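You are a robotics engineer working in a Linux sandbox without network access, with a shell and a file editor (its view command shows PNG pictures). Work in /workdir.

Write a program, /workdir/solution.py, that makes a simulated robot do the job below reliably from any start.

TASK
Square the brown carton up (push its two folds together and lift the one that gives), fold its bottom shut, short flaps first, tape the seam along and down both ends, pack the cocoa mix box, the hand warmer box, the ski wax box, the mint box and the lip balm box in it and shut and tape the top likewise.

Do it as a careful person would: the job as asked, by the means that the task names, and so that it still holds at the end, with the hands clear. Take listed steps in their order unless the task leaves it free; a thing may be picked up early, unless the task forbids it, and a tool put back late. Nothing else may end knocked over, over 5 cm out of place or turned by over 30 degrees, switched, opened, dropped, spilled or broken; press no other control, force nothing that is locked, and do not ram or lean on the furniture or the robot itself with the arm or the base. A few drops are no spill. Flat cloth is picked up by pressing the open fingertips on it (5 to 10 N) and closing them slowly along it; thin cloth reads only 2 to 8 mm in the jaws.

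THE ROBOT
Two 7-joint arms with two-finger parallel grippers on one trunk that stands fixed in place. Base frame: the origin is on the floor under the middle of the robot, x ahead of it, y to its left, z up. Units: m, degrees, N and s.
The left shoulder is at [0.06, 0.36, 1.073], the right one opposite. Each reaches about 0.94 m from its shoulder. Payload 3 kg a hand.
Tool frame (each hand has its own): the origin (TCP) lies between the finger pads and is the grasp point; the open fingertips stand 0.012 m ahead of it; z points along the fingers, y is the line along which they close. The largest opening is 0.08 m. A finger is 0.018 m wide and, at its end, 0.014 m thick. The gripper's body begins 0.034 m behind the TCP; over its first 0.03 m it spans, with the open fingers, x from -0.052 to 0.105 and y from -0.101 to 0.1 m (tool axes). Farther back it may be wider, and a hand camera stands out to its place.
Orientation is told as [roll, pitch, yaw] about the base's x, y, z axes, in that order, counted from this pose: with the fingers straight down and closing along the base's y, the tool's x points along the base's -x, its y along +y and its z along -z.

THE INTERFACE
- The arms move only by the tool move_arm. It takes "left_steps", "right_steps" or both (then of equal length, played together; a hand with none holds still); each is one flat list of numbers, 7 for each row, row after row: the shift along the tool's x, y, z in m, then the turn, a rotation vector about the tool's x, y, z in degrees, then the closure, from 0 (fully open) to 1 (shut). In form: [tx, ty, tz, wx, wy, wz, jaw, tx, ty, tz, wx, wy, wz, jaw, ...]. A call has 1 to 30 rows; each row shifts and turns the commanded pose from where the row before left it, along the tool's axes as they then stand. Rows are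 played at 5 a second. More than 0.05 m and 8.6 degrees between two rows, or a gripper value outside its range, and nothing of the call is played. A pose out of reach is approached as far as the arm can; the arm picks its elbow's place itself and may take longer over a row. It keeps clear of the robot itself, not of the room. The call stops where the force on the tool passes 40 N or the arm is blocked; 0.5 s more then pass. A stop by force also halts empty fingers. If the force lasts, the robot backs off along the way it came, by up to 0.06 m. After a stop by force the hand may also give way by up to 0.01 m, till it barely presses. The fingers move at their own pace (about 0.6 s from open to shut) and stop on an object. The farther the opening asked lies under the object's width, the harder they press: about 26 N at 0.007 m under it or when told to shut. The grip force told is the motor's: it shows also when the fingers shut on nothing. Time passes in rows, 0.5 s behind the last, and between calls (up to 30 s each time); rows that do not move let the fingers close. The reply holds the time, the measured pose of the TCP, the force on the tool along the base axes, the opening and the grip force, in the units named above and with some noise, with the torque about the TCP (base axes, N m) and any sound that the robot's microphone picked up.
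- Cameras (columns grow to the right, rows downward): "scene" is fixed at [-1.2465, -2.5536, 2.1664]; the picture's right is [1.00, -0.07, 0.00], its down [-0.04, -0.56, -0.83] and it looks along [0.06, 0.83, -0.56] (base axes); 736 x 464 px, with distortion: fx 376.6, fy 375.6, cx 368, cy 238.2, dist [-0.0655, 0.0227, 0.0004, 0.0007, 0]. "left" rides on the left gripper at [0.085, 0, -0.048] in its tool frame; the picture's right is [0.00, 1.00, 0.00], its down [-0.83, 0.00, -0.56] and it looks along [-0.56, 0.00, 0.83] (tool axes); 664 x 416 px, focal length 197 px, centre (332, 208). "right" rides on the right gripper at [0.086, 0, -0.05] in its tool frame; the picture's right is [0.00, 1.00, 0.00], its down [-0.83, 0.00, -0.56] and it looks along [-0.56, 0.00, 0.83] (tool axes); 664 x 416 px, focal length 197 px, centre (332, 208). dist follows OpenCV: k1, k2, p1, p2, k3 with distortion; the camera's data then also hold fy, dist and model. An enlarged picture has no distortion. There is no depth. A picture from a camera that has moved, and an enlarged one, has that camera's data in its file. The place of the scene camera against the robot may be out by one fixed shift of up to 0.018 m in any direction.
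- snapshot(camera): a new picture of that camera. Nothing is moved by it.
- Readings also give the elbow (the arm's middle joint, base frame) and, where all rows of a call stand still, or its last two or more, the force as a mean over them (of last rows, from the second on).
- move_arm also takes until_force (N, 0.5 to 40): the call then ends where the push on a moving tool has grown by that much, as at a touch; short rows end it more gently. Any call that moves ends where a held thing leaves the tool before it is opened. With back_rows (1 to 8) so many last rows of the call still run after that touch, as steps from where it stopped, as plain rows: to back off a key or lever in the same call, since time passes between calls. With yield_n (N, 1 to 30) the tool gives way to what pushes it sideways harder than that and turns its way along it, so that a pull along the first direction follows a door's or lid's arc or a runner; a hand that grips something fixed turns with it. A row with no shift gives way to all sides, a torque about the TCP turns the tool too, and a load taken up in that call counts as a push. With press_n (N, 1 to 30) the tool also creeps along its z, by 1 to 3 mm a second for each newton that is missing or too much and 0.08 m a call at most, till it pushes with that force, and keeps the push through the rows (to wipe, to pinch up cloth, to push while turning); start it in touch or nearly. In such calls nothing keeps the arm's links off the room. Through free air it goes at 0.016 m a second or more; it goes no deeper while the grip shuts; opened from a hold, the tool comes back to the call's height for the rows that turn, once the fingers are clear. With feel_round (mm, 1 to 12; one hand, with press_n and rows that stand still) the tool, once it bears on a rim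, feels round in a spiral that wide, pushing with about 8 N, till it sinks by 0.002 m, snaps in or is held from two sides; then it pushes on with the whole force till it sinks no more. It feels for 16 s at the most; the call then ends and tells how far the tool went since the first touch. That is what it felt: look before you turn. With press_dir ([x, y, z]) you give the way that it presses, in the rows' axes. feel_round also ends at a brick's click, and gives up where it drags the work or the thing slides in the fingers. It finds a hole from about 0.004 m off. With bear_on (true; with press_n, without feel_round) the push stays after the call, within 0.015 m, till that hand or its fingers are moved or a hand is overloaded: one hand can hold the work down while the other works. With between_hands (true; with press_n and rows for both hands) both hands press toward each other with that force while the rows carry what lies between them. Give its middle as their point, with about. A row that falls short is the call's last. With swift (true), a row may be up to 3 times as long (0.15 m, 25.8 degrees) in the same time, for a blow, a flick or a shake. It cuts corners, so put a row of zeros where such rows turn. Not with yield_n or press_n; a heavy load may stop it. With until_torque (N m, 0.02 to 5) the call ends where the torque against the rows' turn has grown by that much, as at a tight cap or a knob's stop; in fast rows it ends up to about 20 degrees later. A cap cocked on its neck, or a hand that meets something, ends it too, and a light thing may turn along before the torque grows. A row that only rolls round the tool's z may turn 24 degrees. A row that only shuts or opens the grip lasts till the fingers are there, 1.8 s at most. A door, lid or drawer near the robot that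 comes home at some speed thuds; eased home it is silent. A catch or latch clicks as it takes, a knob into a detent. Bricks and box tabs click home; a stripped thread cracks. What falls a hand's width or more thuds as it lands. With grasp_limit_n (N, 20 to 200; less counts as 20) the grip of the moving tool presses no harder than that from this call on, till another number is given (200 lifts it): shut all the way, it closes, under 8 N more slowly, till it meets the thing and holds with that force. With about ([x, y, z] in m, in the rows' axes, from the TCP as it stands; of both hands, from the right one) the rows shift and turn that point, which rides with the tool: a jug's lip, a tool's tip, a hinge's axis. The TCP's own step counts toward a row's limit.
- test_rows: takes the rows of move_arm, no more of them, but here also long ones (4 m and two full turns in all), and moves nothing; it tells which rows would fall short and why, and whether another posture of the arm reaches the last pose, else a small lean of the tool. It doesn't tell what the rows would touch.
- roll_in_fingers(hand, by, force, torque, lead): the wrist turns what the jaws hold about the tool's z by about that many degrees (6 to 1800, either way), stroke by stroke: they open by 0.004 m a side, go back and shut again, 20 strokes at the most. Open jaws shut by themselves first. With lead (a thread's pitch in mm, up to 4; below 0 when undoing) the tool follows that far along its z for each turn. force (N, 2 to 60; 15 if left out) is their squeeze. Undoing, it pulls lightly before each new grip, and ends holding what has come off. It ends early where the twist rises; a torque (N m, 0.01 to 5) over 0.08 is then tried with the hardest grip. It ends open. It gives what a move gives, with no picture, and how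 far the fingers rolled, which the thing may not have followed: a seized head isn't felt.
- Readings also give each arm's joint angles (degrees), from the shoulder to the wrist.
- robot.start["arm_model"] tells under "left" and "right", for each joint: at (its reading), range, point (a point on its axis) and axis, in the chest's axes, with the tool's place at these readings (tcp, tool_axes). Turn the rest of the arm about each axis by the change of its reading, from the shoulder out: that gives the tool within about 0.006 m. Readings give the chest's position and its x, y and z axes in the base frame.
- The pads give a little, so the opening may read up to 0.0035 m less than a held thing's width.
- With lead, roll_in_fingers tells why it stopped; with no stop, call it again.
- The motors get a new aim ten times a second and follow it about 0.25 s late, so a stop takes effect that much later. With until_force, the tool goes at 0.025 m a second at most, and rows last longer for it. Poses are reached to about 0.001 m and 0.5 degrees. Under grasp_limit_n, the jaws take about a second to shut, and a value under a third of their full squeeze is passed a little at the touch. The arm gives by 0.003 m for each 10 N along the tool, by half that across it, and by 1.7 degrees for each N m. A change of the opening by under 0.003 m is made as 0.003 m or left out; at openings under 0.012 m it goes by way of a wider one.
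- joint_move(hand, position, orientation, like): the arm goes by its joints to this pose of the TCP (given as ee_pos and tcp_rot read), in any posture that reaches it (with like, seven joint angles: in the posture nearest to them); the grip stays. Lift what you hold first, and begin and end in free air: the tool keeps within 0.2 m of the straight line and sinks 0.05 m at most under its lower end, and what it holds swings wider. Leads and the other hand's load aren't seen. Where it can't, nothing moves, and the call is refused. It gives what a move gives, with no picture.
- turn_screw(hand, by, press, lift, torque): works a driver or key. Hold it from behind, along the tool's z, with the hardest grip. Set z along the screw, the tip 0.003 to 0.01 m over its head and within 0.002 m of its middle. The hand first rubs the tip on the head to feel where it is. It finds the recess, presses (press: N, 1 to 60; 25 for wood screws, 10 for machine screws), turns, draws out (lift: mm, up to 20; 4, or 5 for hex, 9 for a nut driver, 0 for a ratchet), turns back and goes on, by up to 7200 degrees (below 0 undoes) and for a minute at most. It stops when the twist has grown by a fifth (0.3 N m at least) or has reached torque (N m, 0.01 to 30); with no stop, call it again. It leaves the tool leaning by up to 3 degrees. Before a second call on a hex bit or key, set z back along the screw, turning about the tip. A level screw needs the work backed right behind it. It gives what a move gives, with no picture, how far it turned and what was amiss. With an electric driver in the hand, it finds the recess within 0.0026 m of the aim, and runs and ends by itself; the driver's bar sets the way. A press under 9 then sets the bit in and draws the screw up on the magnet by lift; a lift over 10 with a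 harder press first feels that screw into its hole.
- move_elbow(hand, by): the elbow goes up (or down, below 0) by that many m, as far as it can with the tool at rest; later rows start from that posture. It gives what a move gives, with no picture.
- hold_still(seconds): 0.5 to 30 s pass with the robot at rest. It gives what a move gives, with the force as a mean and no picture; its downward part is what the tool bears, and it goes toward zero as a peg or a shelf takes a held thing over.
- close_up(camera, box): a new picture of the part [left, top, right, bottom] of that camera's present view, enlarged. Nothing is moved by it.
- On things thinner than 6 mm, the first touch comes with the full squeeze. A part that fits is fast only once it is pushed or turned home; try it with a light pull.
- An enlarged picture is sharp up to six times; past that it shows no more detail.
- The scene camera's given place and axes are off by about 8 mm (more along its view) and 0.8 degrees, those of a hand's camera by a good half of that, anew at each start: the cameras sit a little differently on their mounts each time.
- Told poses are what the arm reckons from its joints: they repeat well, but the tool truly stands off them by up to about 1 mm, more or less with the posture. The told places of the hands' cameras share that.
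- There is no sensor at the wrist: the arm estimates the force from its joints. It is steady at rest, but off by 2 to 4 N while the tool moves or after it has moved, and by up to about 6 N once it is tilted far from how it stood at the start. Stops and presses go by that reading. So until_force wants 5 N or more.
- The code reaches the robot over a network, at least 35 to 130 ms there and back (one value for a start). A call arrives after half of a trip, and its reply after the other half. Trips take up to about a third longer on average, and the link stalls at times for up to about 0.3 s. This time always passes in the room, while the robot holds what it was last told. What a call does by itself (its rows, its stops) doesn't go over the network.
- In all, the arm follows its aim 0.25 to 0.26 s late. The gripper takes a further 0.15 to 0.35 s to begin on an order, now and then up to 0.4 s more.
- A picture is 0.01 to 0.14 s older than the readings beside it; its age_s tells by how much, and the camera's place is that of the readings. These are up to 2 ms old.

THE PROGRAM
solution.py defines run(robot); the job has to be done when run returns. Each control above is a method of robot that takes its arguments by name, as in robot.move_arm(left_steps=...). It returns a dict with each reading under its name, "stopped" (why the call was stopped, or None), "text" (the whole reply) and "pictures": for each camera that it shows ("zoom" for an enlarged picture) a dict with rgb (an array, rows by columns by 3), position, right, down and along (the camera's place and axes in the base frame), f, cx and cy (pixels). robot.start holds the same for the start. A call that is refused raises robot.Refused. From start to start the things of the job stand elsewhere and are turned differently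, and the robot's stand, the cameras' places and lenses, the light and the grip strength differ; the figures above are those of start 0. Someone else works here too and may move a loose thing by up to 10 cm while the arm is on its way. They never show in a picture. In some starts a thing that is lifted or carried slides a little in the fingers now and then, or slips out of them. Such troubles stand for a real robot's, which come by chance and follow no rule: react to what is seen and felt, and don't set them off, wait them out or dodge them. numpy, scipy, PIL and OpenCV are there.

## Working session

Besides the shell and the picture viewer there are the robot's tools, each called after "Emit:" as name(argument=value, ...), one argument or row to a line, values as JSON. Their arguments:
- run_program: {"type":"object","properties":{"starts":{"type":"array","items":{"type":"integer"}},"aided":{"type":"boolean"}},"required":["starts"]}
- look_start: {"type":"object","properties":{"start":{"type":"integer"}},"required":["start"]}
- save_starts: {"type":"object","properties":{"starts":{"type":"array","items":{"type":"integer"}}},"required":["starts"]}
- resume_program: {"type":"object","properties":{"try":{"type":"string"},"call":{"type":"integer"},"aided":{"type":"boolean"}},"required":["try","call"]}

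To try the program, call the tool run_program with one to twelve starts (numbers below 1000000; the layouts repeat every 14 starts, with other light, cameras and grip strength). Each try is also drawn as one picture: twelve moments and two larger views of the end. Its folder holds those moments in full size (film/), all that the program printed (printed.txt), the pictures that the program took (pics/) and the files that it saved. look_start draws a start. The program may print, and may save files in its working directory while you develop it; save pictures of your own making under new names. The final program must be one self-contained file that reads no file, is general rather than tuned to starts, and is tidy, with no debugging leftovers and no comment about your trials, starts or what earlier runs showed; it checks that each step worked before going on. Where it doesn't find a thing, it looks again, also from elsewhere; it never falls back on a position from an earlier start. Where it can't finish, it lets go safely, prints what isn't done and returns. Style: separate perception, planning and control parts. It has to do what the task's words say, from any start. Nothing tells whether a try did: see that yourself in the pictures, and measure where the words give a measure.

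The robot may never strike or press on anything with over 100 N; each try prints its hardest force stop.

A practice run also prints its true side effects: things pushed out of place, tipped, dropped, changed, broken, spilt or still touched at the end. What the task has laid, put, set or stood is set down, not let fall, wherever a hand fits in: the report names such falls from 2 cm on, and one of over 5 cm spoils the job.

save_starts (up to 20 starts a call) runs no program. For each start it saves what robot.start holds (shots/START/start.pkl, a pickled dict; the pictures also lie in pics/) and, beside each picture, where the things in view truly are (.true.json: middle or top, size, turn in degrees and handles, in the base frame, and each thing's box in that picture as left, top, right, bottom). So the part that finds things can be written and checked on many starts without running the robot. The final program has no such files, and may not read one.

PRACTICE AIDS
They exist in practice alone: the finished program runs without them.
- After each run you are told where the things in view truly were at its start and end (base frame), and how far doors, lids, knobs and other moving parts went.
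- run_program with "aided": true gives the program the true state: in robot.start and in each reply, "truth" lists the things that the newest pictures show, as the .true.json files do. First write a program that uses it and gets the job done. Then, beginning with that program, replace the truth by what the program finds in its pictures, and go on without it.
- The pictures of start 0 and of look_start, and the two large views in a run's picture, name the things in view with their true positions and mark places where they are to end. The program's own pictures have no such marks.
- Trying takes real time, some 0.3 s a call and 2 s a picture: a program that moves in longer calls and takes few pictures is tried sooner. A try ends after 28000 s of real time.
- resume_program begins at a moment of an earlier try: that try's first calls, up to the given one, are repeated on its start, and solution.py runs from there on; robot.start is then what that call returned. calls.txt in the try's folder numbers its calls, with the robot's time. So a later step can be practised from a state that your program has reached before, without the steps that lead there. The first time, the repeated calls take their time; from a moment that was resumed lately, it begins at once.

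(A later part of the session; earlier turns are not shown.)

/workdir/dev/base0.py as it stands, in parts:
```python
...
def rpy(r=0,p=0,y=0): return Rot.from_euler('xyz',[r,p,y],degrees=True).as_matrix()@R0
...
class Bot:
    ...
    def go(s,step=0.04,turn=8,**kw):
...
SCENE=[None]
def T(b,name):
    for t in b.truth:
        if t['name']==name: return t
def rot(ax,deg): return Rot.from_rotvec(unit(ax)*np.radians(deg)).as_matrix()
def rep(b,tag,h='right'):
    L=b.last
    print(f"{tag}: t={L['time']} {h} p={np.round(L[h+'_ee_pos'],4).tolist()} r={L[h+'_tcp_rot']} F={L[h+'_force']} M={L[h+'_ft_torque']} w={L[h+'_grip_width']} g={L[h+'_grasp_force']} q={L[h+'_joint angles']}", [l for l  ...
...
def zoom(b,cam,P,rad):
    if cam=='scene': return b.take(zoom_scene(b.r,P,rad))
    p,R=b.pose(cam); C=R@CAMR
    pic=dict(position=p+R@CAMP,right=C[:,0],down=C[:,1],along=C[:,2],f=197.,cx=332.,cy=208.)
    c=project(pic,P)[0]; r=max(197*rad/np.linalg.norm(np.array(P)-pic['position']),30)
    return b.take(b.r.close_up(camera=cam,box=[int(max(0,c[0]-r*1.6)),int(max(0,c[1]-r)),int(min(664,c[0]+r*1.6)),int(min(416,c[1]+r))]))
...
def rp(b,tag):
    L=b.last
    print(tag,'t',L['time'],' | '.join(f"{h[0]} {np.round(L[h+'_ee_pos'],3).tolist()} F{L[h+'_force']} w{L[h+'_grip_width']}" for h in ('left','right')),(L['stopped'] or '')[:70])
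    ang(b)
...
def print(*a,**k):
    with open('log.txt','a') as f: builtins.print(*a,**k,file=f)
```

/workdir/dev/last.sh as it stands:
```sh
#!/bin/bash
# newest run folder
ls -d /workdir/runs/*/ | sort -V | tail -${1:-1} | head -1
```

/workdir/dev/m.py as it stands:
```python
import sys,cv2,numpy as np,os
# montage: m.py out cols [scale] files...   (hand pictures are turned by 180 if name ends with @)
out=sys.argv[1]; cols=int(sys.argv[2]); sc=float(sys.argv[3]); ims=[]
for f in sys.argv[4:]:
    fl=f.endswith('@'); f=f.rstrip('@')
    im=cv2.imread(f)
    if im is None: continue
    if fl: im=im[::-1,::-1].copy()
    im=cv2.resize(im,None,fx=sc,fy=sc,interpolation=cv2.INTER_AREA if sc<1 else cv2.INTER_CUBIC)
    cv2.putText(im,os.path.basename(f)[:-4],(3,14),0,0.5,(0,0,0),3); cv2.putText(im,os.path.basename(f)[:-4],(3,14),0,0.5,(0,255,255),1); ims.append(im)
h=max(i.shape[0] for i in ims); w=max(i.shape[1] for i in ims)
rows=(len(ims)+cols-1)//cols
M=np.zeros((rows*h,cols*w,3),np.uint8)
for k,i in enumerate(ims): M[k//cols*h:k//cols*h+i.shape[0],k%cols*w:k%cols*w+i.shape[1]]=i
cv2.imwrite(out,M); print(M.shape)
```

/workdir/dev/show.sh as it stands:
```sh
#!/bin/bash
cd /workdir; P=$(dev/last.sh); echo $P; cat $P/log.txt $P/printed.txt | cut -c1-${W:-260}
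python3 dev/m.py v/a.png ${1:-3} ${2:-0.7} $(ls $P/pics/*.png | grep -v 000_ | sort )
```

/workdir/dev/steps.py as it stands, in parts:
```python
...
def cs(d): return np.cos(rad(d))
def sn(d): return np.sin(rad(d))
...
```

```bash
cd /workdir; dev/show.sh 3 0.7
```

```text
/workdir/runs/022_start5/
{'name': 'brown carton', 'centre': [0.668, 0.017, 0.866], 'size': [0.22, 0.101, 0.004], 'yaw': 180.0, 'tilt': 90, 'foot_top_z': [0.816, 0.917]}
{'name': 'brown carton front bottom flap', 'centre': [0.668, 0.017, 0.955], 'handles': [[0.704, 0.017, 0.985]], 'axis': [1.0, 0.0, 0.0], 'pivot': [0.668, 0.017, 0.917], 'now': 0.0}
{'name': 'brown carton back bottom flap', 'centre': [0.669, -0.137, 0.955], 'handles': [[0.633, -0.137, 0.985]], 'axis': [-1.0, 0.0, 0.0], 'pivot': [0.669, -0.137, 0.917], 'now': 0.0}
{'name': 'brown carton back wall', 'centre': [0.669, -0.137, 0.866], 'axis': [0.0, 0.0, 1.0], 'pivot': [0.559, -0.135, 0.866], 'now': 89.7}
{'name': 'brown carton back top flap', 'centre': [0.669, -0.137, 0.778], 'handles': [[0.669, -0.137, 0.748]], 'axis': [1.0, 0.0, 0.0], 'pivot': [0.669, -0.137, 0.816], 'now': 0.0}
{'name': 'brown carton front top flap', 'centre': [0.668, 0.017, 0.778], 'handles': [[0.668, 0.017, 0.748]], 'axis': [-1.0, 0.0, 0.0], 'pivot': [0.668, 0.017, 0.816], 'now': 0.0}
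{'name': 'brown carton left bottom flap', 'centre': [0.78, -0.06, 0.951], 'handles': [[0.78, -0.084, 0.981]], 'axis': [0.0, -1.0, 0.0], 'pivot': [0.78, -0.06, 0.913], 'now': 0.0}
{'name': 'brown carton left wall', 'centre': [0.78, -0.06, 0.866], 'axis': [0.0, 0.0, 1.0], 'pivot': [0.779, -0.135, 0.866], 'now': 90.3}
{'name': 'brown carton left top flap', 'centre': [0.78, -0.06, 0.782], 'handles': [[0.78, -0.06, 0.752]], 'axis': [0.0, 1.0, 0.0], 'pivot': [0.78, -0.06, 0.82], 'now': 0.0}
{'name': 'brown carton right bottom flap', 'centre': [0.557, -0.06, 0.951], 'handles': [[0.557, -0.036, 0.981]], 'axis': [0.0, 1.0, 0.0], 'pivot': [0.557, -0.06, 0.913], 'now': 0.0}
{'name': 'brown carton right wall', 'centre': [0.557, -0.06, 0.866], 'axis': [0.0, 0.0, 1.0], 'pivot': [0.558, 0.015, 0.866], 'now': 90.3}
pre t 80.7 l [0.549, 0.3, 1.1] F[-2.2, -0.9, -0.2] w0.0802 | r [0.523, -0.032, 0.975] F[0.7, -0.1, 1.0] w0.0 
      {'back wall': 89.7, 'left wall': 90.3, 'right wall': 90.3} [([0.668, 0.017, 0.866], 180.0, 90)]
: t=80.7 right p=[0.5233, -0.0317, 0.9746] r=[0.2, -0.2, 90.2] F=[0.7, -0.1, 1.0] M=[0.08, 0.08, -0.05] w=0.0 g=20.7 q=[0.0, 12.2, 36.3, 120.8, -9.0, 49.7, -48.6] []
th 0 t 82.1 l [0.549, 0.3, 1.1] F[-1.9, -0.8, 0.1] w0.0802 | r [0.541, -0.032, 0.976] F[-1.0, 0.1, 0.1] w0.0 
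      {'back wall': 90.4, 'left wall': 89.6, 'right b': 2.9, 'right wall': 89.6} [([0.67, 0.017, 0.866], 180.0, 90)]
th 15 t 83.2 l [0.549, 0.3, 1.1] F[-1.9, -0.8, 0.2] w0.0802 | r [0.554, -0.032, 0.974] F[-1.1, -2.2, 0.1] w0.0 
      {'back wall': 92.2, 'left wall': 87.8, 'right b': 4.3, 'right wall': 87.8} [([0.684, 0.017, 0.866], 180.0, 90)]
th 30 t 84.4 l [0.549, 0.3, 1.1] F[-2.2, -0.8, 0.0] w0.0802 | r [0.567, -0.032, 0.972] F[-0.2, 1.3, 4.3] w0.0 
      {'back wall': 93.9, 'right b': 7.6, 'right wall': 86.1} [([0.696, 0.017, 0.866], 179.0, 90), ([0.695, -0.06, 0.911], 179.0, None)]
th 45 t 85.5 l [0.549, 0.3, 1.1] F[-2.2, -0.8, 0.0] w0.0802 | r [0.578, -0.032, 0.969] F[-1.2, -1.0, 12.8] w0.0 
      {'back t': -0.6, 'back wall': 93.9, 'front t': 0.9, 'right b': 16.3, 'right wall': 86.1} [([0.696, 0.018, 0.866], 179.0, 90), ([0.695, -0.059, 0.911], 179.0, None)]
th 60 t 86.7 l [0.549, 0.3, 1.1] F[0.0, -0.2, 1.1] w0.0802 | r [0.586, -0.031, 0.955] F[-2.0, -1.9, 6.1] w0.0 
      {'back t': -1.0, 'back wall': 96.6, 'front t': 2.6, 'right b': 5.9, 'right wall': 83.4} [([0.736, 0.015, 0.866], 176.0, 90), ([0.731, -0.062, 0.911], 176.0, None)]
th 75 t 87.8 l [0.549, 0.3, 1.1] F[-0.1, -0.3, 1.2] w0.0802 | r [0.593, -0.031, 0.948] F[1.8, -1.6, 16.1] w0.0 
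      {'back b': -0.8, 'back t': -1.9, 'back wall': 96.8, 'front t': 3.5, 'right b': 27.9, 'right wall': 83.2} [([0.725, 0.018, 0.875], 177.0, 89), ([0.716, -0.058, 0.921], 177.0, None)]
90 t 89.0 l [0.549, 0.3, 1.1] F[0.2, -0.5, 1.1] w0.0802 | r [0.594, -0.03, 0.946] F[-2.1, -1.7, 34.5] w0.0 
      {'back b': -1.4, 'back t': -3.0, 'back wall': 96.8, 'front t': 4.6, 'right b': 32.5, 'right wall': 83.2} [([0.723, 0.02, 0.877], 177.0, 89), ([0.713, -0.055, 0.922], 177.0, None)]
up t 91.1 l [0.55, 0.3, 1.099] F[-2.0, 0.8, 0.8] w0.0802 | r [0.591, -0.032, 1.005] F[-0.4, 0.4, -1.4] w0.0 
      {'back b': -1.4, 'back t': -0.9, 'back wall': 96.5, 'front t': 2.1, 'right b': 13.3, 'right wall': 83.5} [([0.736, 0.014, 0.866], 176.0, 90), ([0.731, -0.062, 0.911], 176.0, None)]
rest t 94.7 l [0.55, 0.3, 1.099] F[-2.1, 0.8, 0.8] w0.0802 | r [0.591, -0.032, 1.005] F[-0.7, 0.6, -1.3] w0.0 
      {'back b': -1.4, 'back t': -0.9, 'back wall': 96.5, 'front t': 2.1, 'right b': 13.3, 'right wall': 83.5} [([0.736, 0.014, 0.866], 176.0, 90), ([0.731, -0.062, 0.911], 176.0, None)]
h 0.0 t 98.7 l [0.549, 0.3, 1.1] F[-1.4, -0.8, 1.0] w0.0802 | r [0.594, -0.029, 0.944] F[-1.0, 0.0, 32.1] w0.0 
      {'back b': -1.5, 'back t': -2.7, 'back wall': 96.6, 'front t': 4.1, 'right b': 33.7, 'right wall': 83.4} [([0.724, 0.019, 0.876], 176.0, 89), ([0.715, -0.056, 0.921], 176.0, None)]
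{'left': [-0.0011, 0.0003, -0.0003], 'right': [0.003, 0.0027, 0.0195]}
h -0.01 t 99.7 l [0.549, 0.3, 1.1] F[-1.6, 0.5, 0.6] w0.0802 | r [0.597, -0.029, 0.949] F[2.0, -2.1, 8.4] w0.0087 stopped in row 3 (right hand): the force on the tool passed its limit 
      {'back b': -1.4, 'back t': -1.1, 'back wall': 96.5, 'front t': 4.1, 'right b': 20.4, 'right wall': 83.5} [([0.735, 0.015, 0.868], 175.0, 90), ([0.727, -0.061, 0.913], 175.0, None)]
{'left': [-0.0007, 0.0002, -0.0005], 'right': [0.0, 0.0, 0.0]}
h -0.02 t 101.9 l [0.55, 0.3, 1.099] F[-0.7, -1.4, 1.6] w0.0802 | r [0.597, -0.028, 0.933] F[2.7, 0.3, 5.2] w0.0 stopped in row 9 (right hand): the force on the tool passed its limit 
      {'back b': -1.2, 'back t': 1.0, 'back wall': 94.0, 'front t': 1.0, 'right b': 40.0, 'right wall': 86.0} [([0.729, 0.018, 0.867], 177.0, 90), ([0.725, -0.059, 0.911], 177.0, None)]
{'left': [0.0, 0.0004, -0.0006], 'right': [0.0, 0.0, 0.0]}
h -0.03 t 103.8 l [0.55, 0.3, 1.099] F[-0.9, -0.9, 1.3] w0.0802 | r [0.598, -0.028, 0.929] F[3.1, -0.8, 6.6] w0.0 stopped in row 7 (right hand): the force on the tool passed its limit 
      {'back b': -1.2, 'back t': 1.4, 'back wall': 94.1, 'front t': 0.6, 'right b': 41.1, 'right wall': 85.9} [([0.73, 0.019, 0.868], 178.0, 90), ([0.726, -0.058, 0.913], 178.0, None)]
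{'left': [-0.0004, 0.0004, -0.0007], 'right': [0.0, 0.0, 0.0]}
up t 106.0 l [0.55, 0.3, 1.099] F[-1.1, -1.3, 0.8] w0.0802 | r [0.591, -0.033, 1.002] F[1.3, -0.7, -1.9] w0.0 
      {'back b': -1.2, 'back t': 1.4, 'back wall': 95.3, 'front t': 0.6, 'right b': 20.2, 'right wall': 84.7} [([0.741, 0.017, 0.866], 178.0, 90), ([0.738, -0.06, 0.911], 178.0, None)]
rest t 109.5 l [0.55, 0.3, 1.099] F[-1.2, -1.4, 0.8] w0.0802 | r [0.591, -0.032, 1.002] F[1.4, -0.3, -1.4] w0.0 
      {'back b': -1.2, 'back t': 1.4, 'back wall': 95.3, 'front t': 0.6, 'right b': 20.2, 'right wall': 84.7} [([0.741, 0.017, 0.866], 178.0, 90), ([0.738, -0.06, 0.911], 178.0, None)]
(975, 1545, 3)
```

View /workdir/v/a.png

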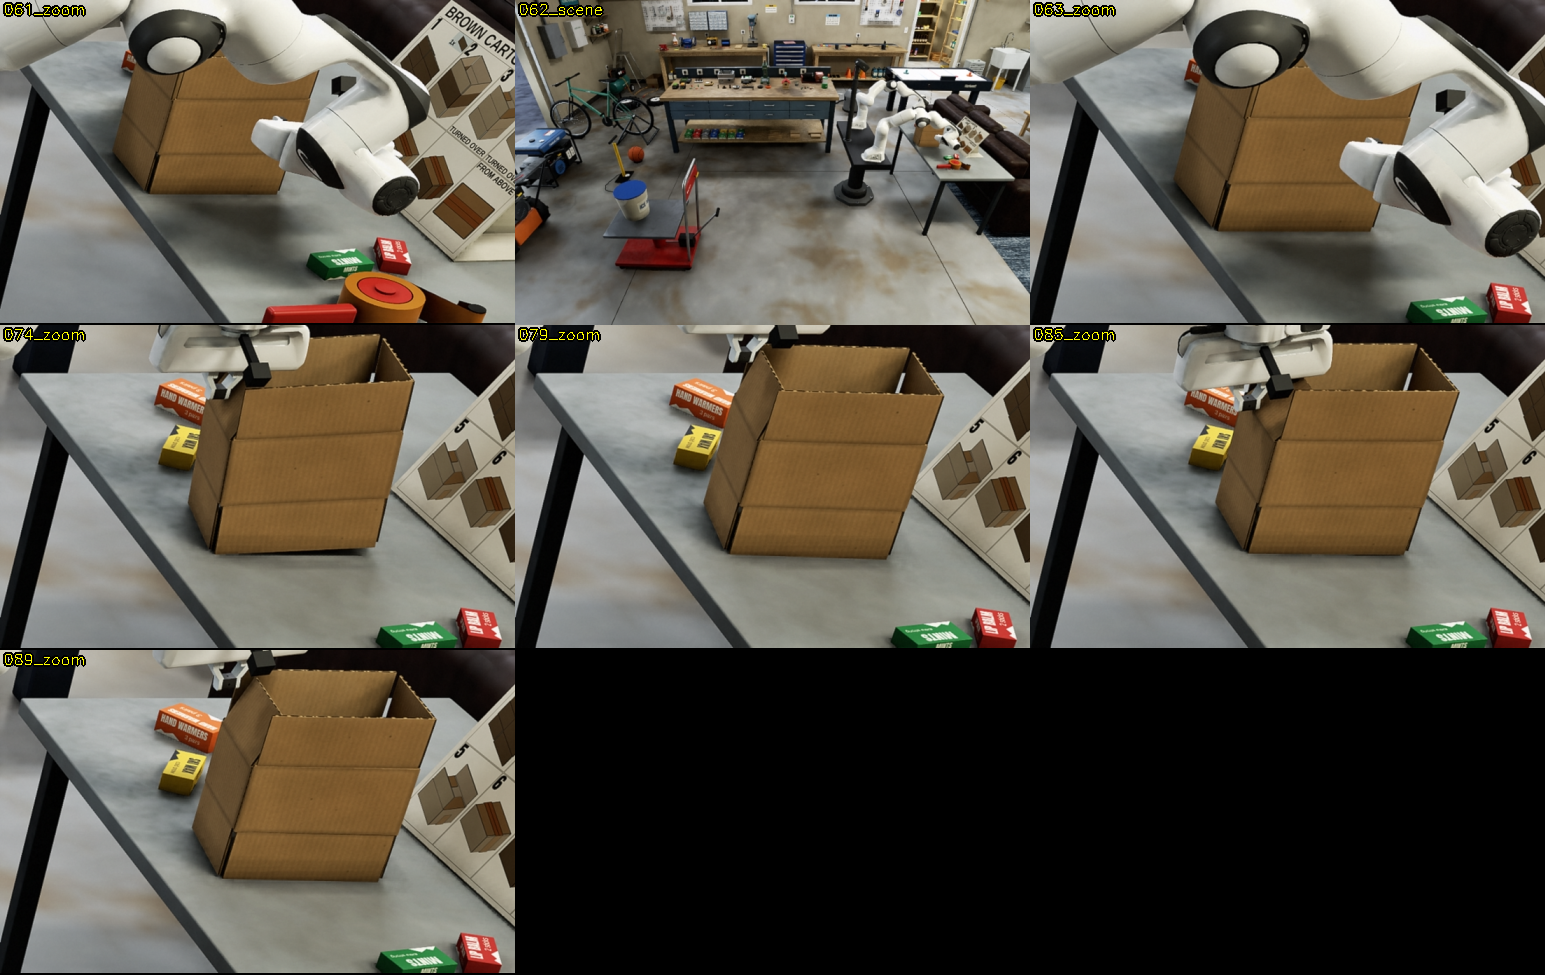

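```bash
cd /workdir; cat >> dev/steps.py <<'E'
def outline(jaw_gap):
    """points on the fingers and the palm, tool frame"""
    P=[]
    for d in np.linspace(0,0.046,24):
        t=0.014+0.012*max(d-0.012,0)/0.034; w=0.009+0.0015*d/0.046
        for s in (1,-1):
            for y in (jaw_gap/2,jaw_gap/2+t):
                for x in (w,-w): P.append((x,s*y,0.012-d))
    return np.array(P)
def on_flap(H,inw,th,r,R,gap,finger,side):
    """TCP so that the finger (0: both) bears on the flap at radius r; side +1: on its outer face"""
    e=Z*cs(th)+inw*sn(th); m=side*(Z*sn(th)-inw*cs(th))
    P=outline(gap)
    if finger: P=P[P[:,1]*finger>0]
    tip=P[P[:,2]>0.0119].mean(0)
    Q=(P-tip)@R.T; k=(r+Q@e<0.076)
    return H+r*e+m*(0.002-(Q[k]@m).min())-R@tip
def leanR(a,n,s,lam,pitch=0):
    return rot(n,-pitch)@rot(a,-s*lam)@np.column_stack([-a,n,-Z])
def spread(b,c,a,to):
    n=np.cross(Z,a); W={'left':[],'right':[]}
    plan=[(5,30,.105),(5,30,0.055),(0,30,0.055),(-15,30,0.055),(-30,30,0.055),(-45,25,0.052),(-60,20,0.05),(-75,10,0.045),(-90,0,0.04),(-105,0,0.04),(-120,0,0.04)]
    for h,s in (('left',1),('right',-1)):
        H=c+s*0.077*n+0.051*Z
        for th,lam,r in plan:
            if th<to: break
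            R=leanR(a,n,s,lam); p=on_flap(H,-s*n,min(th,0),min(r,0.055),R,0.08,-s,-1)
            if th>0: p=p-s*n*0.008+Z*(r-0.055)
            W[h].append((p,R,0.))
    b.go(**{h:(w[0][0]+0.03*Z+s*0.02*n,w[0][1],0.) for s,(h,w) in zip((1,-1),W.items())}); rp(b,'above')
    for k in range(len(W['left'])):
        b.go(**{h:w[k] for h,w in W.items()},step=0.008); rp(b,f'spread {plan[k]}')
        if k==2: zoom(b,'scene',c,0.25)
    zoom(b,'scene',c,0.25)
    b.go(**{h:(w[-1][0]+0.12*Z,) for h,w in W.items()},step=0.02); rp(b,'up')
def fold_short(b,c,a,to=128):
    n=np.cross(Z,a); W={'left':[],'right':[]}
    plan=[(0,0.055),(15,0.055),(30,0.055),(45,0.052),(60,0.048),(75,0.04),(90,0.033),(105,0.032),(118,0.032),(128,0.032)]
    for h,s,pitch in (('left',-1,30),('right',1,0)):
        H=c+s*0.1115*a+0.047*Z; R=leanR(a,n,0,0,pitch)
        W[h]=[(on_flap(H,-s*a,th,r,R,0.02,0,1),R,0.75) for th,r in plan if th<=to]
    pre={h:W[h][0][0]+s*0.012*a for h,s in (('left',-1),('right',1))}
    b.go(**{h:(pre[h]+0.07*Z+s*0.15*n,W[h][0][1],0.75) for h,s in (('left',1),('right',-1))})
    b.go(**{h:(pre[h]+0.07*Z,) for h in W}); rp(b,'above'); rep(b,'','left'); rep(b,'')
    b.go(**{h:(pre[h],) for h in W},step=0.015); rp(b,'beside')
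    for k in range(len(W['left'])):
        b.go(**{h:w[k] for h,w in W.items()},step=0.006); rp(b,f'short {plan[k]}')
    zoom(b,'scene',c,0.25)
    b.go(**{h:(w[-1][0]+0.10*Z,) for h,w in W.items()},step=0.02); rp(b,'up')
    b.go(**{h:(W[h][-1][0]+0.10*Z+s*0.2*n,) for h,s in (('left',1),('right',-1))}); rp(b,'away')
    zoom(b,'scene',c,0.25)
E
cat dev/base0.py dev/steps.py - > solution.py <<'E'
def run(robot):
    b=Bot(robot); SCENE[0]=robot.snapshot(camera='scene')['pictures']['scene']
    c=np.array([0.669,-0.06,0.866]); a=X; n=Y
    b.go(left=([0.65,0.2,1.08],),right=([0.65,-0.3,1.08],))
    b.go(left=([0.65,0.2,1.1],rpy(0,0,0),0.),right=([0.65,-0.3,1.1],rpy(0,0,0),0.))
    zoom(b,'scene',c,0.25)
    spread(b,c,a,-90)
    fold_short(b,c,a)
E
```

```text
(no output)
```

Emit:
resume_program(
  try="021_start5",
  call=47,
  aided=true,
)

```text
start 5: the program ran to its end; ended at 116 s after 34 calls; force stops 0; side effects: none; picture: runs/023_start5/film.png
truly, at the start (base frame, m): brown carton middle [0.722, -0.046, 0.742], turned -89.0 degrees; cocoa mix box middle [0.803, 0.141, 0.758], turned 126.0 degrees; brown carton inside top [0.678, -0.047, 0.818], turned -89.0 degrees; hand warmer box middle [0.748, 0.326, 0.758], turned 120.0 degrees; ski wax box middle [0.673, 0.176, 0.754], turned -122.0 degrees; mint box middle [0.762, -0.386, 0.752], turned -169.0 degrees; lip balm box middle [0.857, -0.359, 0.751], turned 71.0 degrees; brown carton back bottom flap middle [0.637, -0.198, 0.751], turned to 0.0 degrees (shut 90.0, open 0.0); brown carton back wall middle [0.725, -0.196, 0.751], turned to 178.0 degrees (shut 90.0, open 0.0); brown carton back top flap middle [0.814, -0.194, 0.751], turned to 0.0 degrees (shut 90.0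, open 0.0); brown carton front bottom flap middle [0.634, -0.048, 0.742], turned to 0.0 degrees (shut 90.0, open 0.0); brown carton left bottom flap middle [0.637, -0.013, 0.748], turned to 0.0 degrees (shut 90.0, open 0.0); brown carton left wall middle [0.722, -0.011, 0.748], turned to 2.0 degrees (shut 90.0, open 0.0); brown carton left top flap middle [0.807, -0.01, 0.748], turned to 0.0 degrees (shut 90.0, open 0.0); brown carton front top flap middle [0.811, -0.045, 0.742], turned to 0.0 degrees (shut 90.0, open 0.0); red tape gun middle [0.712, -0.542, 0.769], turned 4.0 degrees
truly, at the end (base frame, m): brown carton middle [0.671, 0.015, 0.866], turned -179.0 degrees; cocoa mix box middle [0.803, 0.141, 0.758], turned 126.0 degrees; brown carton inside top [0.672, -0.061, 0.911], turned -179.0 degrees; hand warmer box middle [0.748, 0.326, 0.758], turned 120.0 degrees; mint box middle [0.762, -0.386, 0.752], turned -169.0 degrees; lip balm box middle [0.857, -0.359, 0.751], turned 71.0 degrees; brown carton back bottom flap middle [0.671, -0.163, 0.946], turned to -41.4 degrees (shut 90.0, open 0.0); brown carton front bottom flap middle [0.671, 0.041, 0.945], turned to -42.1 degrees (shut 90.0, open 0.0); brown carton back wall middle [0.671, -0.138, 0.866], turned to 90.8 degrees (shut 90.0, open 0.0); brown carton right bottom flap middle [0.593, -0.063, 0.932], turned to 60.6 degrees (shut 90.0, open 0.0); brown carton left bottom flap middle [0.75, -0.06, 0.932], turned to 60.5 degrees (shut 90.0, open 0.0); brown carton right wall middle [0.559, -0.063, 0.866], turned to 89.2 degrees (shut 90.0, open 0.0); brown carton left wall middle [0.783, -0.06, 0.866], turned to 89.2 degrees (shut 90.0, open 0.0); brown carton front top flap middle [0.671, 0.015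, 0.778], turned to 0.4 degrees (shut 90.0, open 0.0); brown carton back top flap middle [0.671, -0.138, 0.778], turned to -0.1 degrees (shut 90.0, open 0.0); brown carton right top flap middle [0.559, -0.062, 0.782], turned to 0.0 degrees (shut 90.0, open 0.0)
truly, parts that move: brown carton back bottom flap turns from 90 (shut) to 0 (open) degrees: 0 at the start, -84.9 to 0 on the way, -41.4 at the end; brown carton back wall turns from 90 (shut) to 0 (open) degrees: 178 at the start, 89.7 to 178 on the way, 90.8 at the end; brown carton back top flap turns from 90 (shut) to 0 (open) degrees: 0 at the start, -0.2 to 0.2 on the way, -0.1 at the end; brown carton front bottom flap turns from 90 (shut) to 0 (open) degrees: 0 at the start, -86.3 to 0 on the way, -42.1 at the end; brown carton left bottom flap turns from 90 (shut) to 0 (open) degrees: 0 at the start, 0 to 119.6 on the way, 60.5 at the end; brown carton left wall turns from 90 (shut) to 0 (open) degrees: 2 at the start, 2 to 90.3 on the way, 89.2 at the end; brown carton left top flap turns from 90 (shut) to 0 (open) degrees: 0 at the start, 0 to 0 on the way, 0 at the end; brown carton front top flap turns from 90 (shut) to 0 (open) degrees: 0 at the start, -0.1 to 0.4 on the way, 0.4 at the end
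```

```bash
cd /workdir; dev/show.sh 3 0.7
```

```text
/workdir/runs/023_start5/
above t 82.7 l [0.67, 0.054, 1.038] F[-1.7, -0.6, 0.7] w0.0802 | r [0.669, -0.173, 1.04] F[0.9, -1.2, -0.1] w0.0802 
      {'back wall': 89.7, 'left wall': 90.3, 'right wall': 90.3} [([0.668, 0.017, 0.866], 180.0, 90)]
spread (5, 30, 0.105) t 84.4 l [0.67, 0.034, 1.008] F[-1.6, -1.1, 2.4] w0.0802 | r [0.669, -0.153, 1.01] F[2.8, -0.6, -0.2] w0.0802 
      {'back wall': 89.7, 'left wall': 90.3, 'right wall': 90.3} [([0.668, 0.017, 0.866], 180.0, 90)]
spread (5, 30, 0.055) t 86.3 l [0.67, 0.034, 0.958] F[-2.6, -0.7, 1.9] w0.0802 | r [0.669, -0.154, 0.959] F[1.0, -1.7, 0.3] w0.0802 
      {'back wall': 89.7, 'left wall': 90.3, 'right wall': 90.3} [([0.668, 0.017, 0.866], 180.0, 90)]
spread (0, 30, 0.055) t 87.2 l [0.67, 0.042, 0.958] F[-1.2, -2.6, 1.8] w0.0802 | r [0.669, -0.162, 0.959] F[1.8, -1.4, 0.0] w0.0802 
      {'back wall': 89.7, 'left wall': 90.3, 'right wall': 90.3} [([0.668, 0.017, 0.866], 180.0, 90)]
spread (-15, 30, 0.055) t 88.5 l [0.669, 0.063, 0.96] F[-1.4, -8.5, 0.3] w0.0802 | r [0.668, -0.182, 0.961] F[0.6, 4.2, -1.1] w0.0802 
      {'back b': -13.3, 'back wall': 89.9, 'front b': -13.1, 'left wall': 90.1, 'right wall': 90.1} [([0.667, 0.018, 0.869], -180.0, 90)]
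spread (-30, 30, 0.055) t 89.6 l [0.668, 0.081, 0.955] F[-1.2, -10.0, -0.7] w0.0802 | r [0.668, -0.2, 0.956] F[2.0, 8.0, -1.2] w0.0802 
      {'back b': -30.1, 'back wall': 90.4, 'front b': -29.4, 'left wall': 89.6, 'right wall': 89.6} [([0.666, 0.017, 0.869], -180.0, 90)]
spread (-45, 25, 0.052) t 90.5 l [0.668, 0.093, 0.951] F[-1.3, -7.8, 2.4] w0.0802 | r [0.669, -0.212, 0.952] F[0.7, 6.9, 0.9] w0.0802 
      {'back b': -41.8, 'back wall': 90.4, 'front b': -42.8, 'left wall': 89.6, 'right wall': 89.6} [([0.667, 0.017, 0.866], -180.0, 90)]
spread (-60, 20, 0.05) t 91.5 l [0.668, 0.102, 0.945] F[-3.3, -7.8, 4.3] w0.0802 | r [0.669, -0.222, 0.946] F[1.1, 7.1, 2.6] w0.0802 
      {'back b': -56.4, 'back wall': 90.5, 'front b': -57.2, 'left wall': 89.5, 'right wall': 89.5} [([0.668, 0.016, 0.866], -180.0, 90)]
spread (-75, 10, 0.045) t 92.4 l [0.669, 0.108, 0.94] F[-2.6, -1.4, 6.5] w0.0802 | r [0.67, -0.228, 0.941] F[-2.5, -0.4, 4.1] w0.0802 
      {'back b': -70.7, 'back wall': 90.7, 'front b': -71.8, 'left wall': 89.3, 'right wall': 89.3} [([0.669, 0.016, 0.866], -179.0, 90)]
spread (-90, 0, 0.04) t 93.4 l [0.67, 0.107, 0.934] F[-0.7, 1.8, 7.7] w0.0798 | r [0.67, -0.226, 0.936] F[-1.2, -3.1, 6.3] w0.0794 
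      {'back b': -84.7, 'back wall': 90.7, 'front b': -86.3, 'left wall': 89.3, 'right wall': 89.3} [([0.669, 0.017, 0.866], -179.0, 90)]
up t 95.4 l [0.669, 0.105, 1.05] F[-2.4, -1.0, 0.0] w0.0802 | r [0.669, -0.224, 1.051] F[-0.7, -1.4, -1.1] w0.0802 
      {'back b': -41.4, 'back wall': 90.7, 'front b': -42.1, 'left wall': 89.3, 'right wall': 89.3} [([0.668, 0.016, 0.866], -180.0, 90)]
SHORT left [ 0.52970577 -0.06        1.0483923 ] [ 0.5303 -0.0228  1.048 ] ['right hand out of reach, approached as far as the arm can: row 3 (row 3: the arm is stretched; short by 0.01 m and 0.0 degrees)', "left joints allow a turn about the tool's z of: [290
SHORT right [ 0.80415217 -0.06        1.05      ] [ 0.8029 -0.1087  1.0501] ['right hand out of reach, approached as far as the arm can: row 3 (row 3: the arm is stretched; short by 0.01 m and 0.0 degrees)', "left joints allow a turn about the tool's z of: [29
above t 99.4 l [0.53, -0.023, 1.048] F[-0.1, -1.1, 0.9] w0.0201 | r [0.803, -0.109, 1.05] F[-0.5, 0.1, -1.9] w0.0201 
      {'back b': -41.4, 'back wall': 90.7, 'front b': -42.1, 'left wall': 89.3, 'right wall': 89.3} [([0.668, 0.016, 0.866], -180.0, 90)]
: t=99.4 left p=[0.5303, -0.0228, 1.048] r=[0.0, -30.2, 0.1] F=[-0.1, -1.1, 0.9] M=[0.29, -0.04, 0.01] w=0.0201 g=0.0 q=[-1.2, 4.6, 43.4, 124.4, -41.2, 35.8, 72.1] []
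: t=99.4 right p=[0.8029, -0.1087, 1.0501] r=[0.0, -0.2, 0.0] F=[-0.5, 0.1, -1.9] M=[0.02, -0.18, -0.05] w=0.0201 g=0.1 q=[15.0, 61.8, 14.2, 25.1, -12.6, 93.5, 20.9] []
beside t 101.2 l [0.53, -0.06, 0.978] F[-2.6, 0.5, 0.2] w0.0201 | r [0.802, -0.062, 0.98] F[0.4, -0.8, 0.1] w0.0201 
      {'back b': -41.4, 'back wall': 90.7, 'front b': -42.1, 'left wall': 89.3, 'right wall': 89.3} [([0.668, 0.016, 0.866], -180.0, 90)]
short (0, 0.055) t 103.3 l [0.542, -0.06, 0.978] F[-2.8, -0.5, 0.0] w0.0201 | r [0.791, -0.059, 0.98] F[-0.3, -0.4, -0.5] w0.0201 
      {'back b': -41.4, 'back wall': 90.7, 'front b': -42.1, 'left b': 0.7, 'left wall': 89.3, 'right wall': 89.3} [([0.669, 0.015, 0.866], -179.0, 90)]
short (15, 0.055) t 104.4 l [0.556, -0.061, 0.978] F[-6.9, -0.3, 1.9] w0.0201 | r [0.777, -0.06, 0.982] F[3.2, -1.1, 0.7] w0.0201 
      {'back b': -41.4, 'back wall': 90.7, 'front b': -42.0, 'left b': 14.9, 'left wall': 89.3, 'right b': 13.8, 'right wall': 89.3} [([0.669, 0.015, 0.866], -179.0, 90)]
short (30, 0.055) t 105.6 l [0.572, -0.061, 0.974] F[-5.9, -1.3, 0.6] w0.0201 | r [0.762, -0.06, 0.978] F[3.9, -0.9, 0.7] w0.0201 
      {'back b': -41.4, 'back wall': 90.7, 'front b': -42.0, 'left b': 30.1, 'left wall': 89.3, 'right b': 28.8, 'right wall': 89.3} [([0.669, 0.015, 0.866], -179.0, 90)]
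short (45, 0.052) t 106.7 l [0.586, -0.061, 0.965] F[-5.0, -1.0, 3.3] w0.0201 | r [0.75, -0.06, 0.97] F[4.0, 0.4, 2.6] w0.0201 
      {'back b': -41.4, 'back wall': 90.7, 'front b': -42.0, 'left b': 43.6, 'left wall': 89.3, 'right b': 44.0, 'right wall': 89.3} [([0.669, 0.016, 0.866], -179.0, 90)]
short (60, 0.048) t 107.9 l [0.593, -0.06, 0.951] F[-2.6, -0.4, 6.0] w0.0198 | r [0.742, -0.059, 0.958] F[0.5, -1.3, 3.8] w0.0201 
      {'back b': -41.4, 'back wall': 90.7, 'front b': -42.0, 'front t': 0.4, 'left b': 58.8, 'left wall': 89.3, 'right b': 58.7, 'right wall': 89.3} [([0.669, 0.016, 0.866], -179.0, 90)]
short (75, 0.04) t 109.0 l [0.591, -0.06, 0.942] F[0.4, -1.3, 8.6] w0.0198 | r [0.742, -0.059, 0.942] F[0.1, -0.5, 2.6] w0.0201 
      {'back b': -41.4, 'back wall': 90.7, 'front b': -42.0, 'front t': 0.4, 'left b': 73.7, 'left wall': 89.3, 'right b': 70.2, 'right wall': 89.3} [([0.669, 0.016, 0.866], -179.0, 90)]
short (90, 0.033) t 110.2 l [0.588, -0.06, 0.934] F[1.1, -0.2, 7.8] w0.0198 | r [0.746, -0.059, 0.93] F[-2.3, -0.5, 3.9] w0.0201 
      {'back b': -41.4, 'back wall': 90.7, 'front b': -42.0, 'front t': 0.4, 'left b': 87.5, 'left wall': 89.3, 'right b': 82.2, 'right wall': 89.3} [([0.669, 0.016, 0.866], -179.0, 90)]
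short (105, 0.032) t 111.1 l [0.588, -0.06, 0.927] F[3.8, -0.4, 7.2] w0.0198 | r [0.746, -0.058, 0.924] F[-6.4, -1.1, 5.3] w0.0201 
      {'back b': -41.4, 'back wall': 90.7, 'front b': -42.0, 'front t': 0.4, 'left b': 99.0, 'left wall': 89.3, 'right b': 96.7, 'right wall': 89.3} [([0.669, 0.016, 0.866], -179.0, 90)]
short (118, 0.032) t 112.1 l [0.586, -0.06, 0.92] F[0.7, -0.4, 7.8] w0.0201 | r [0.747, -0.058, 0.918] F[-3.8, -0.1, 4.2] w0.0201 
      {'back b': -41.4, 'back wall': 90.7, 'front b': -42.0, 'front t': 0.4, 'left b': 111.9, 'left wall': 89.3, 'right b': 109.7, 'right wall': 89.3} [([0.669, 0.016, 0.866], -179.0, 90)]
short (128, 0.032) t 112.8 l [0.586, -0.06, 0.915] F[0.9, -1.1, 5.8] w0.0201 | r [0.749, -0.058, 0.915] F[-2.5, -0.1, 4.9] w0.0201 
      {'back b': -41.4, 'back wall': 90.7, 'front b': -42.0, 'front t': 0.4, 'left b': 119.6, 'left wall': 89.3, 'right b': 120.2, 'right wall': 89.3} [([0.669, 0.016, 0.866], -179.0, 90)]
up t 114.6 l [0.584, -0.059, 1.0] F[-3.2, 0.1, -0.8] w0.0201 | r [0.75, -0.059, 1.011] F[0.1, -1.9, -1.2] w0.0201 
      {'back b': -41.4, 'back wall': 90.8, 'front b': -42.1, 'front t': 0.4, 'left b': 60.5, 'left wall': 89.2, 'right b': 60.6, 'right wall': 89.2} [([0.671, 0.015, 0.866], -179.0, 90)]
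away t 116.2 l [0.583, 0.141, 1.0] F[-2.0, -1.8, 0.4] w0.0201 | r [0.75, -0.259, 1.011] F[0.1, 0.5, -0.9] w0.0201 
      {'back b': -41.4, 'back wall': 90.8, 'front b': -42.1, 'front t': 0.4, 'left b': 60.5, 'left wall': 89.2, 'right b': 60.6, 'right wall': 89.2} [([0.671, 0.015, 0.866], -179.0, 90)]
(975, 1545, 3)
```

View /workdir/v/a.png

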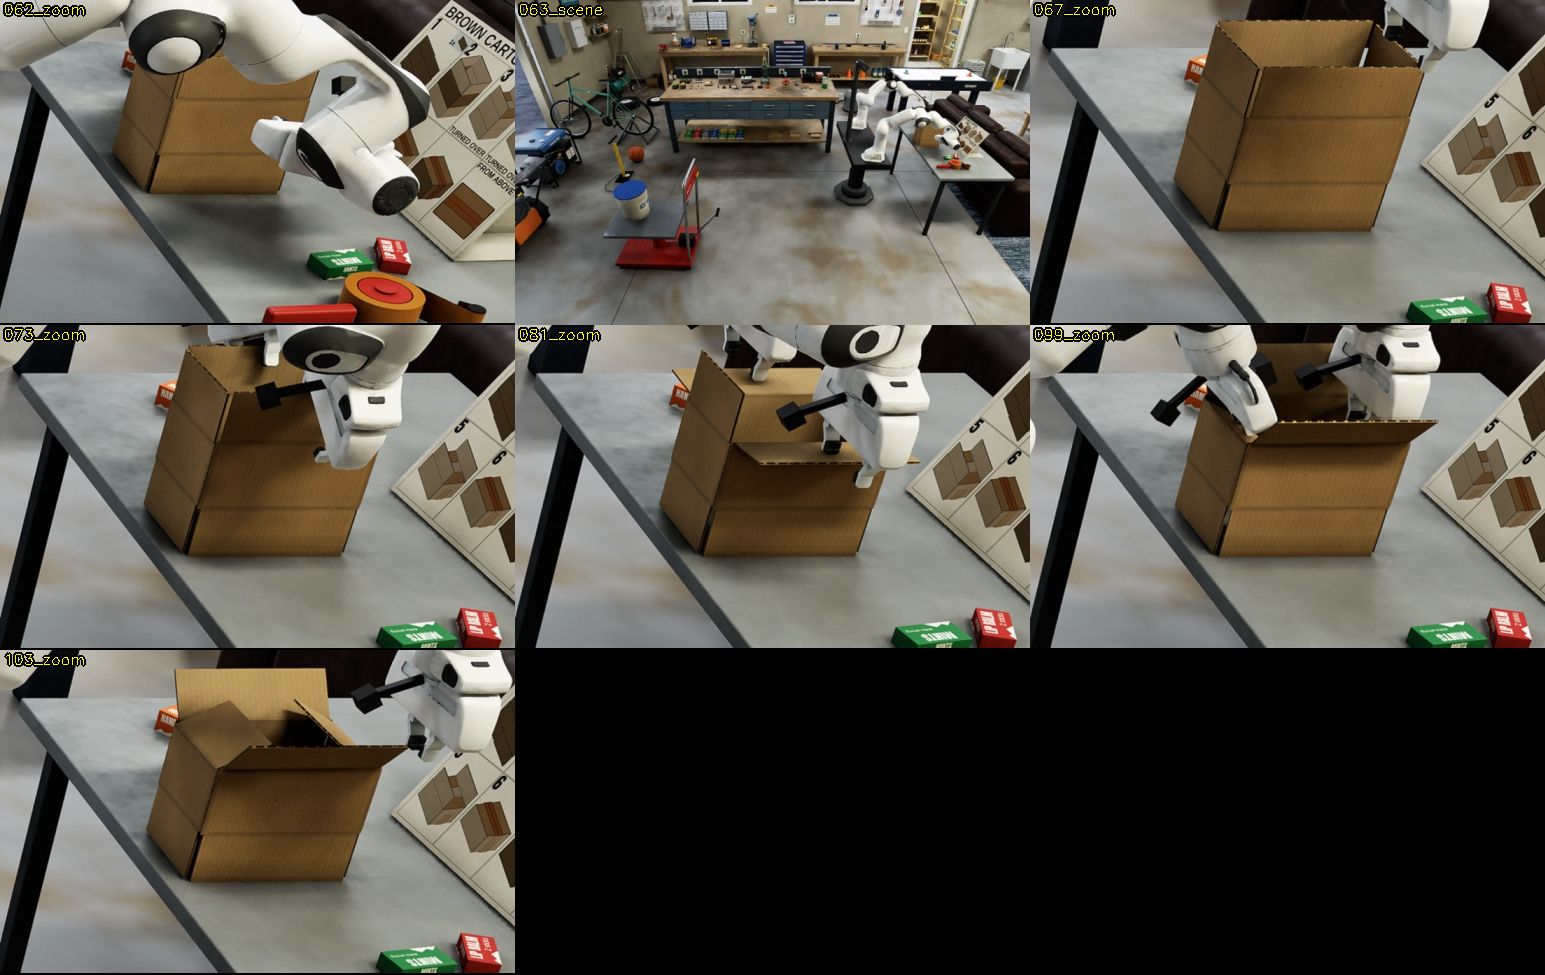

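```bash
cd /workdir; cat >> dev/steps.py <<'E'
def fold_long(b,c,a,th0=-45):
    n=np.cross(Z,a); W={'left':[],'right':[]}
    plan=[(th,lam,r) for th,lam,r in [(-75,55,.055),(-60,55,.055),(-45,55,.055),(-30,55,0.055),(-15,55,0.055),(0,55,0.055),(15,55,0.055),(30,55,0.055),(45,55,0.052),(60,58,0.048),(75,60,0.042),(85,60,0.038),(92,60,0.036),(98,60,0.036)] if th>=th0]
    for h,s in (('left',1),('right',-1)):
        H=c+s*0.077*n+0.051*Z
        for th,lam,r in plan:
            R=leanR(a,n,s,lam); W[h].append((on_flap(H,-s*n,th,r,R,0.0,0,1),R,1.))
    b.go(**{h:(w[0][0]+0.07*Z+s*0.05*n,w[0][1],1.) for s,(h,w) in zip((1,-1),W.items())}); rp(b,'above')
    b.go(**{h:(w[0][0]+s*0.03*n,) for s,(h,w) in zip((1,-1),W.items())},step=0.02); rp(b,'beside')
    for k in range(len(plan)):
        b.go(**{h:w[k] for h,w in W.items()},step=0.008); rp(b,f'long {plan[k]}')
        if b.last['stopped']: break
        if plan[k][0]==45: zoom(b,'scene',c,0.25)
    zoom(b,'scene',c,0.25)
    b.go(**{h:(b.cmd[h][0]+0.07*Z+s*0.05*n,) for s,h in zip((1,-1),W)},step=0.015); rp(b,'up')
    b.go(**{h:(b.cmd[h][0]+0.04*Z+s*0.1*n,leanR(a,n,s,0)) for s,h in zip((1,-1),W)}); rp(b,'away')
    zoom(b,'scene',c,0.25)
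def rp(b,tag):
    L=b.last
    s={t['name'].replace('brown carton ','').replace(' flap','').replace(' bottom','B').replace(' top','T').replace('ack','').replace('ront','').replace('eft','').replace('ight',''):round(t['now']) for t in b.truth if 'now' in t and abs(t['now'])>1 and t['name'] not in('brown carton right wall','brown carton back wall')}
    t=T(b,'brown carton')
    print(tag,'|',' '.join(f"{h[0]}{np.round(np.array(L[h+'_ee_pos'])*1000).astype(int).tolist()} F{np.round(L[h+'_force']).astype(int).tolist()}".replace(', ',',') for h in ('left','right')),' '.join(f'{k}{v}' for k,v in sorted(s.items())),t and (t['centre'],t['yaw'],t['tilt']),(L['stopped'] or '')[:70])
E
cat dev/base0.py dev/steps.py - > solution.py <<'E'
def run(robot):
    b=Bot(robot); SCENE[0]=robot.snapshot(camera='scene')['pictures']['scene']
    c=np.array([0.671,-0.061,0.866]); a=rot(Z,1)@X; n=np.cross(Z,a)
    zoom(b,'scene',c,0.25)
    fold_long(b,c,a)
E
tail -2 runs/023_start5/calls.txt
```

```text
80 116.2 s move_arm
81 116.2 s close_up
```

Emit:
resume_program(
  try="023_start5",
  call=81,
  aided=true,
)

```text
start 5: the program ran to its end; ended at 131 s after 14 calls; force stops 1, the hardest at 41 N; side effects: none; picture: runs/024_start5/film.png
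truly, at the start (base frame, m): brown carton middle [0.722, -0.046, 0.742], turned -89.0 degrees; cocoa mix box middle [0.803, 0.141, 0.758], turned 126.0 degrees; brown carton inside top [0.678, -0.047, 0.818], turned -89.0 degrees; hand warmer box middle [0.748, 0.326, 0.758], turned 120.0 degrees; ski wax box middle [0.673, 0.176, 0.754], turned -122.0 degrees; mint box middle [0.762, -0.386, 0.752], turned -169.0 degrees; lip balm box middle [0.857, -0.359, 0.751], turned 71.0 degrees; brown carton back bottom flap middle [0.637, -0.198, 0.751], turned to 0.0 degrees (shut 90.0, open 0.0); brown carton back wall middle [0.725, -0.196, 0.751], turned to 178.0 degrees (shut 90.0, open 0.0); brown carton back top flap middle [0.814, -0.194, 0.751], turned to 0.0 degrees (shut 90.0, open 0.0); brown carton front bottom flap middle [0.634, -0.048, 0.742], turned to 0.0 degrees (shut 90.0, open 0.0); brown carton left bottom flap middle [0.637, -0.013, 0.748], turned to 0.0 degrees (shut 90.0, open 0.0); brown carton left wall middle [0.722, -0.011, 0.748], turned to 2.0 degrees (shut 90.0, open 0.0); brown carton left top flap middle [0.807, -0.01, 0.748], turned to 0.0 degrees (shut 90.0, open 0.0); brown carton front top flap middle [0.811, -0.045, 0.742], turned to 0.0 degrees (shut 90.0, open 0.0); red tape gun middle [0.712, -0.542, 0.769], turned 4.0 degrees
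truly, at the end (base frame, m): brown carton middle [0.667, 0.017, 0.866], turned -178.0 degrees; cocoa mix box middle [0.803, 0.141, 0.758], turned 126.0 degrees; brown carton inside top [0.67, -0.06, 0.911], turned -178.0 degrees; hand warmer box middle [0.748, 0.326, 0.758], turned 120.0 degrees; mint box middle [0.762, -0.386, 0.752], turned -169.0 degrees; lip balm box middle [0.857, -0.359, 0.751], turned 71.0 degrees; brown carton front bottom flap middle [0.667, 0.024, 0.955], turned to -10.2 degrees (shut 90.0, open 0.0); brown carton back bottom flap middle [0.666, -0.143, 0.955], turned to -10.0 degrees (shut 90.0, open 0.0); brown carton back wall middle [0.666, -0.137, 0.866], turned to 92.7 degrees (shut 90.0, open 0.0); brown carton left bottom flap middle [0.745, -0.055, 0.932], turned to 60.1 degrees (shut 90.0, open 0.0); brown carton right bottom flap middle [0.588, -0.064, 0.932], turned to 60.2 degrees (shut 90.0, open 0.0); brown carton left wall middle [0.778, -0.055, 0.866], turned to 87.3 degrees (shut 90.0, open 0.0); brown carton front top flap middle [0.667, 0.017, 0.778], turned to 0.7 degrees (shut 90.0, open 0.0); brown carton right wall middle [0.555, -0.064, 0.866], turned to 87.3 degrees (shut 90.0, open 0.0); brown carton back top flap middle [0.666, -0.136, 0.778], turned to 0.2 degrees (shut 90.0, open 0.0); brown carton left top flap middle [0.778, -0.055, 0.782], turned to 0.0 degrees (shut 90.0, open 0.0)
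truly, parts that move: brown carton back bottom flap turns from 90 (shut) to 0 (open) degrees: 0 at the start, -84.9 to 5.4 on the way, -10 at the end; brown carton back wall turns from 90 (shut) to 0 (open) degrees: 178 at the start, 89.7 to 178 on the way, 92.7 at the end; brown carton back top flap turns from 90 (shut) to 0 (open) degrees: 0 at the start, -0.2 to 0.2 on the way, 0.2 at the end; brown carton front bottom flap turns from 90 (shut) to 0 (open) degrees: 0 at the start, -86.3 to 5.4 on the way, -10.2 at the end; brown carton left bottom flap turns from 90 (shut) to 0 (open) degrees: 0 at the start, 0 to 119.6 on the way, 60.1 at the end; brown carton left wall turns from 90 (shut) to 0 (open) degrees: 2 at the start, 2 to 90.3 on the way, 87.3 at the end; brown carton left top flap turns from 90 (shut) to 0 (open) degrees: 0 at the start, 0 to 0 on the way, 0 at the end; brown carton front top flap turns from 90 (shut) to 0 (open) degrees: 0 at the start, -0.1 to 0.7 on the way, 0.7 at the end
```

```bash
cd /workdir; dev/show.sh 3 0.7
```

```text
/workdir/runs/024_start5/
above | l[668,126,1022] F[-3,-2,0] r[674,-248,1022] F[1,-2,-1] bB-41 fB-42 l wall89 lB60 rB61 ([0.671, 0.015, 0.866], -179.0, 90) 
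beside | l[669,106,951] F[-3,1,1] r[674,-228,952] F[2,-1,-1] bB-41 fB-42 l wall89 lB60 rB61 ([0.671, 0.015, 0.866], -179.0, 90) 
long (-45, 55, 0.055) | l[669,76,951] F[-2,1,0] r[674,-198,951] F[0,-1,0] bB-41 fB-42 l wall89 lB60 rB61 ([0.671, 0.015, 0.866], -179.0, 90) 
long (-30, 55, 0.055) | l[669,66,964] F[-2,1,-2] r[674,-188,964] F[3,-2,-3] bB-33 fB-33 l wall89 lB60 rB60 ([0.671, 0.016, 0.869], -179.0, 90) 
long (-15, 55, 0.055) | l[670,53,974] F[-3,3,0] r[673,-175,974] F[2,-3,-2] bB-19 fB-19 l wall88 lB60 rB60 ([0.672, 0.015, 0.872], -179.0, 90) 
long (0, 55, 0.055) | l[670,36,978] F[-2,2,1] r[673,-159,979] F[2,-4,-1] bB-3 l wall88 lB60 rB60 ([0.672, 0.016, 0.873], -179.0, 90) 
long (15, 55, 0.055) | l[674,27,978] F[-4,18,0] r[675,-150,979] F[2,-18,0] bB5 fB5 l wall90 lB61 rB61 ([0.676, 0.015, 0.873], 179.0, 90) 
long (30, 55, 0.055) | l[680,27,973] F[-2,7,0] r[680,-152,974] F[3,-10,-1] bB5 fB5 l wall90 lB61 rB61 ([0.682, 0.014, 0.868], 179.0, 90) stopped in row 3 (right hand): the force on the tool passed its limit 
up | l[678,73,1043] F[-1,-1,0] r[679,-198,1044] F[1,-1,-2] bB-10 fB-10 l wall87 lB60 rB60 ([0.667, 0.017, 0.866], -178.0, 90) 
away | l[676,173,1083] F[-1,-1,2] r[681,-298,1084] F[2,0,0] bB-10 fB-10 l wall87 lB60 rB60 ([0.667, 0.017, 0.866], -178.0, 90) 
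(650, 1545, 3)
```

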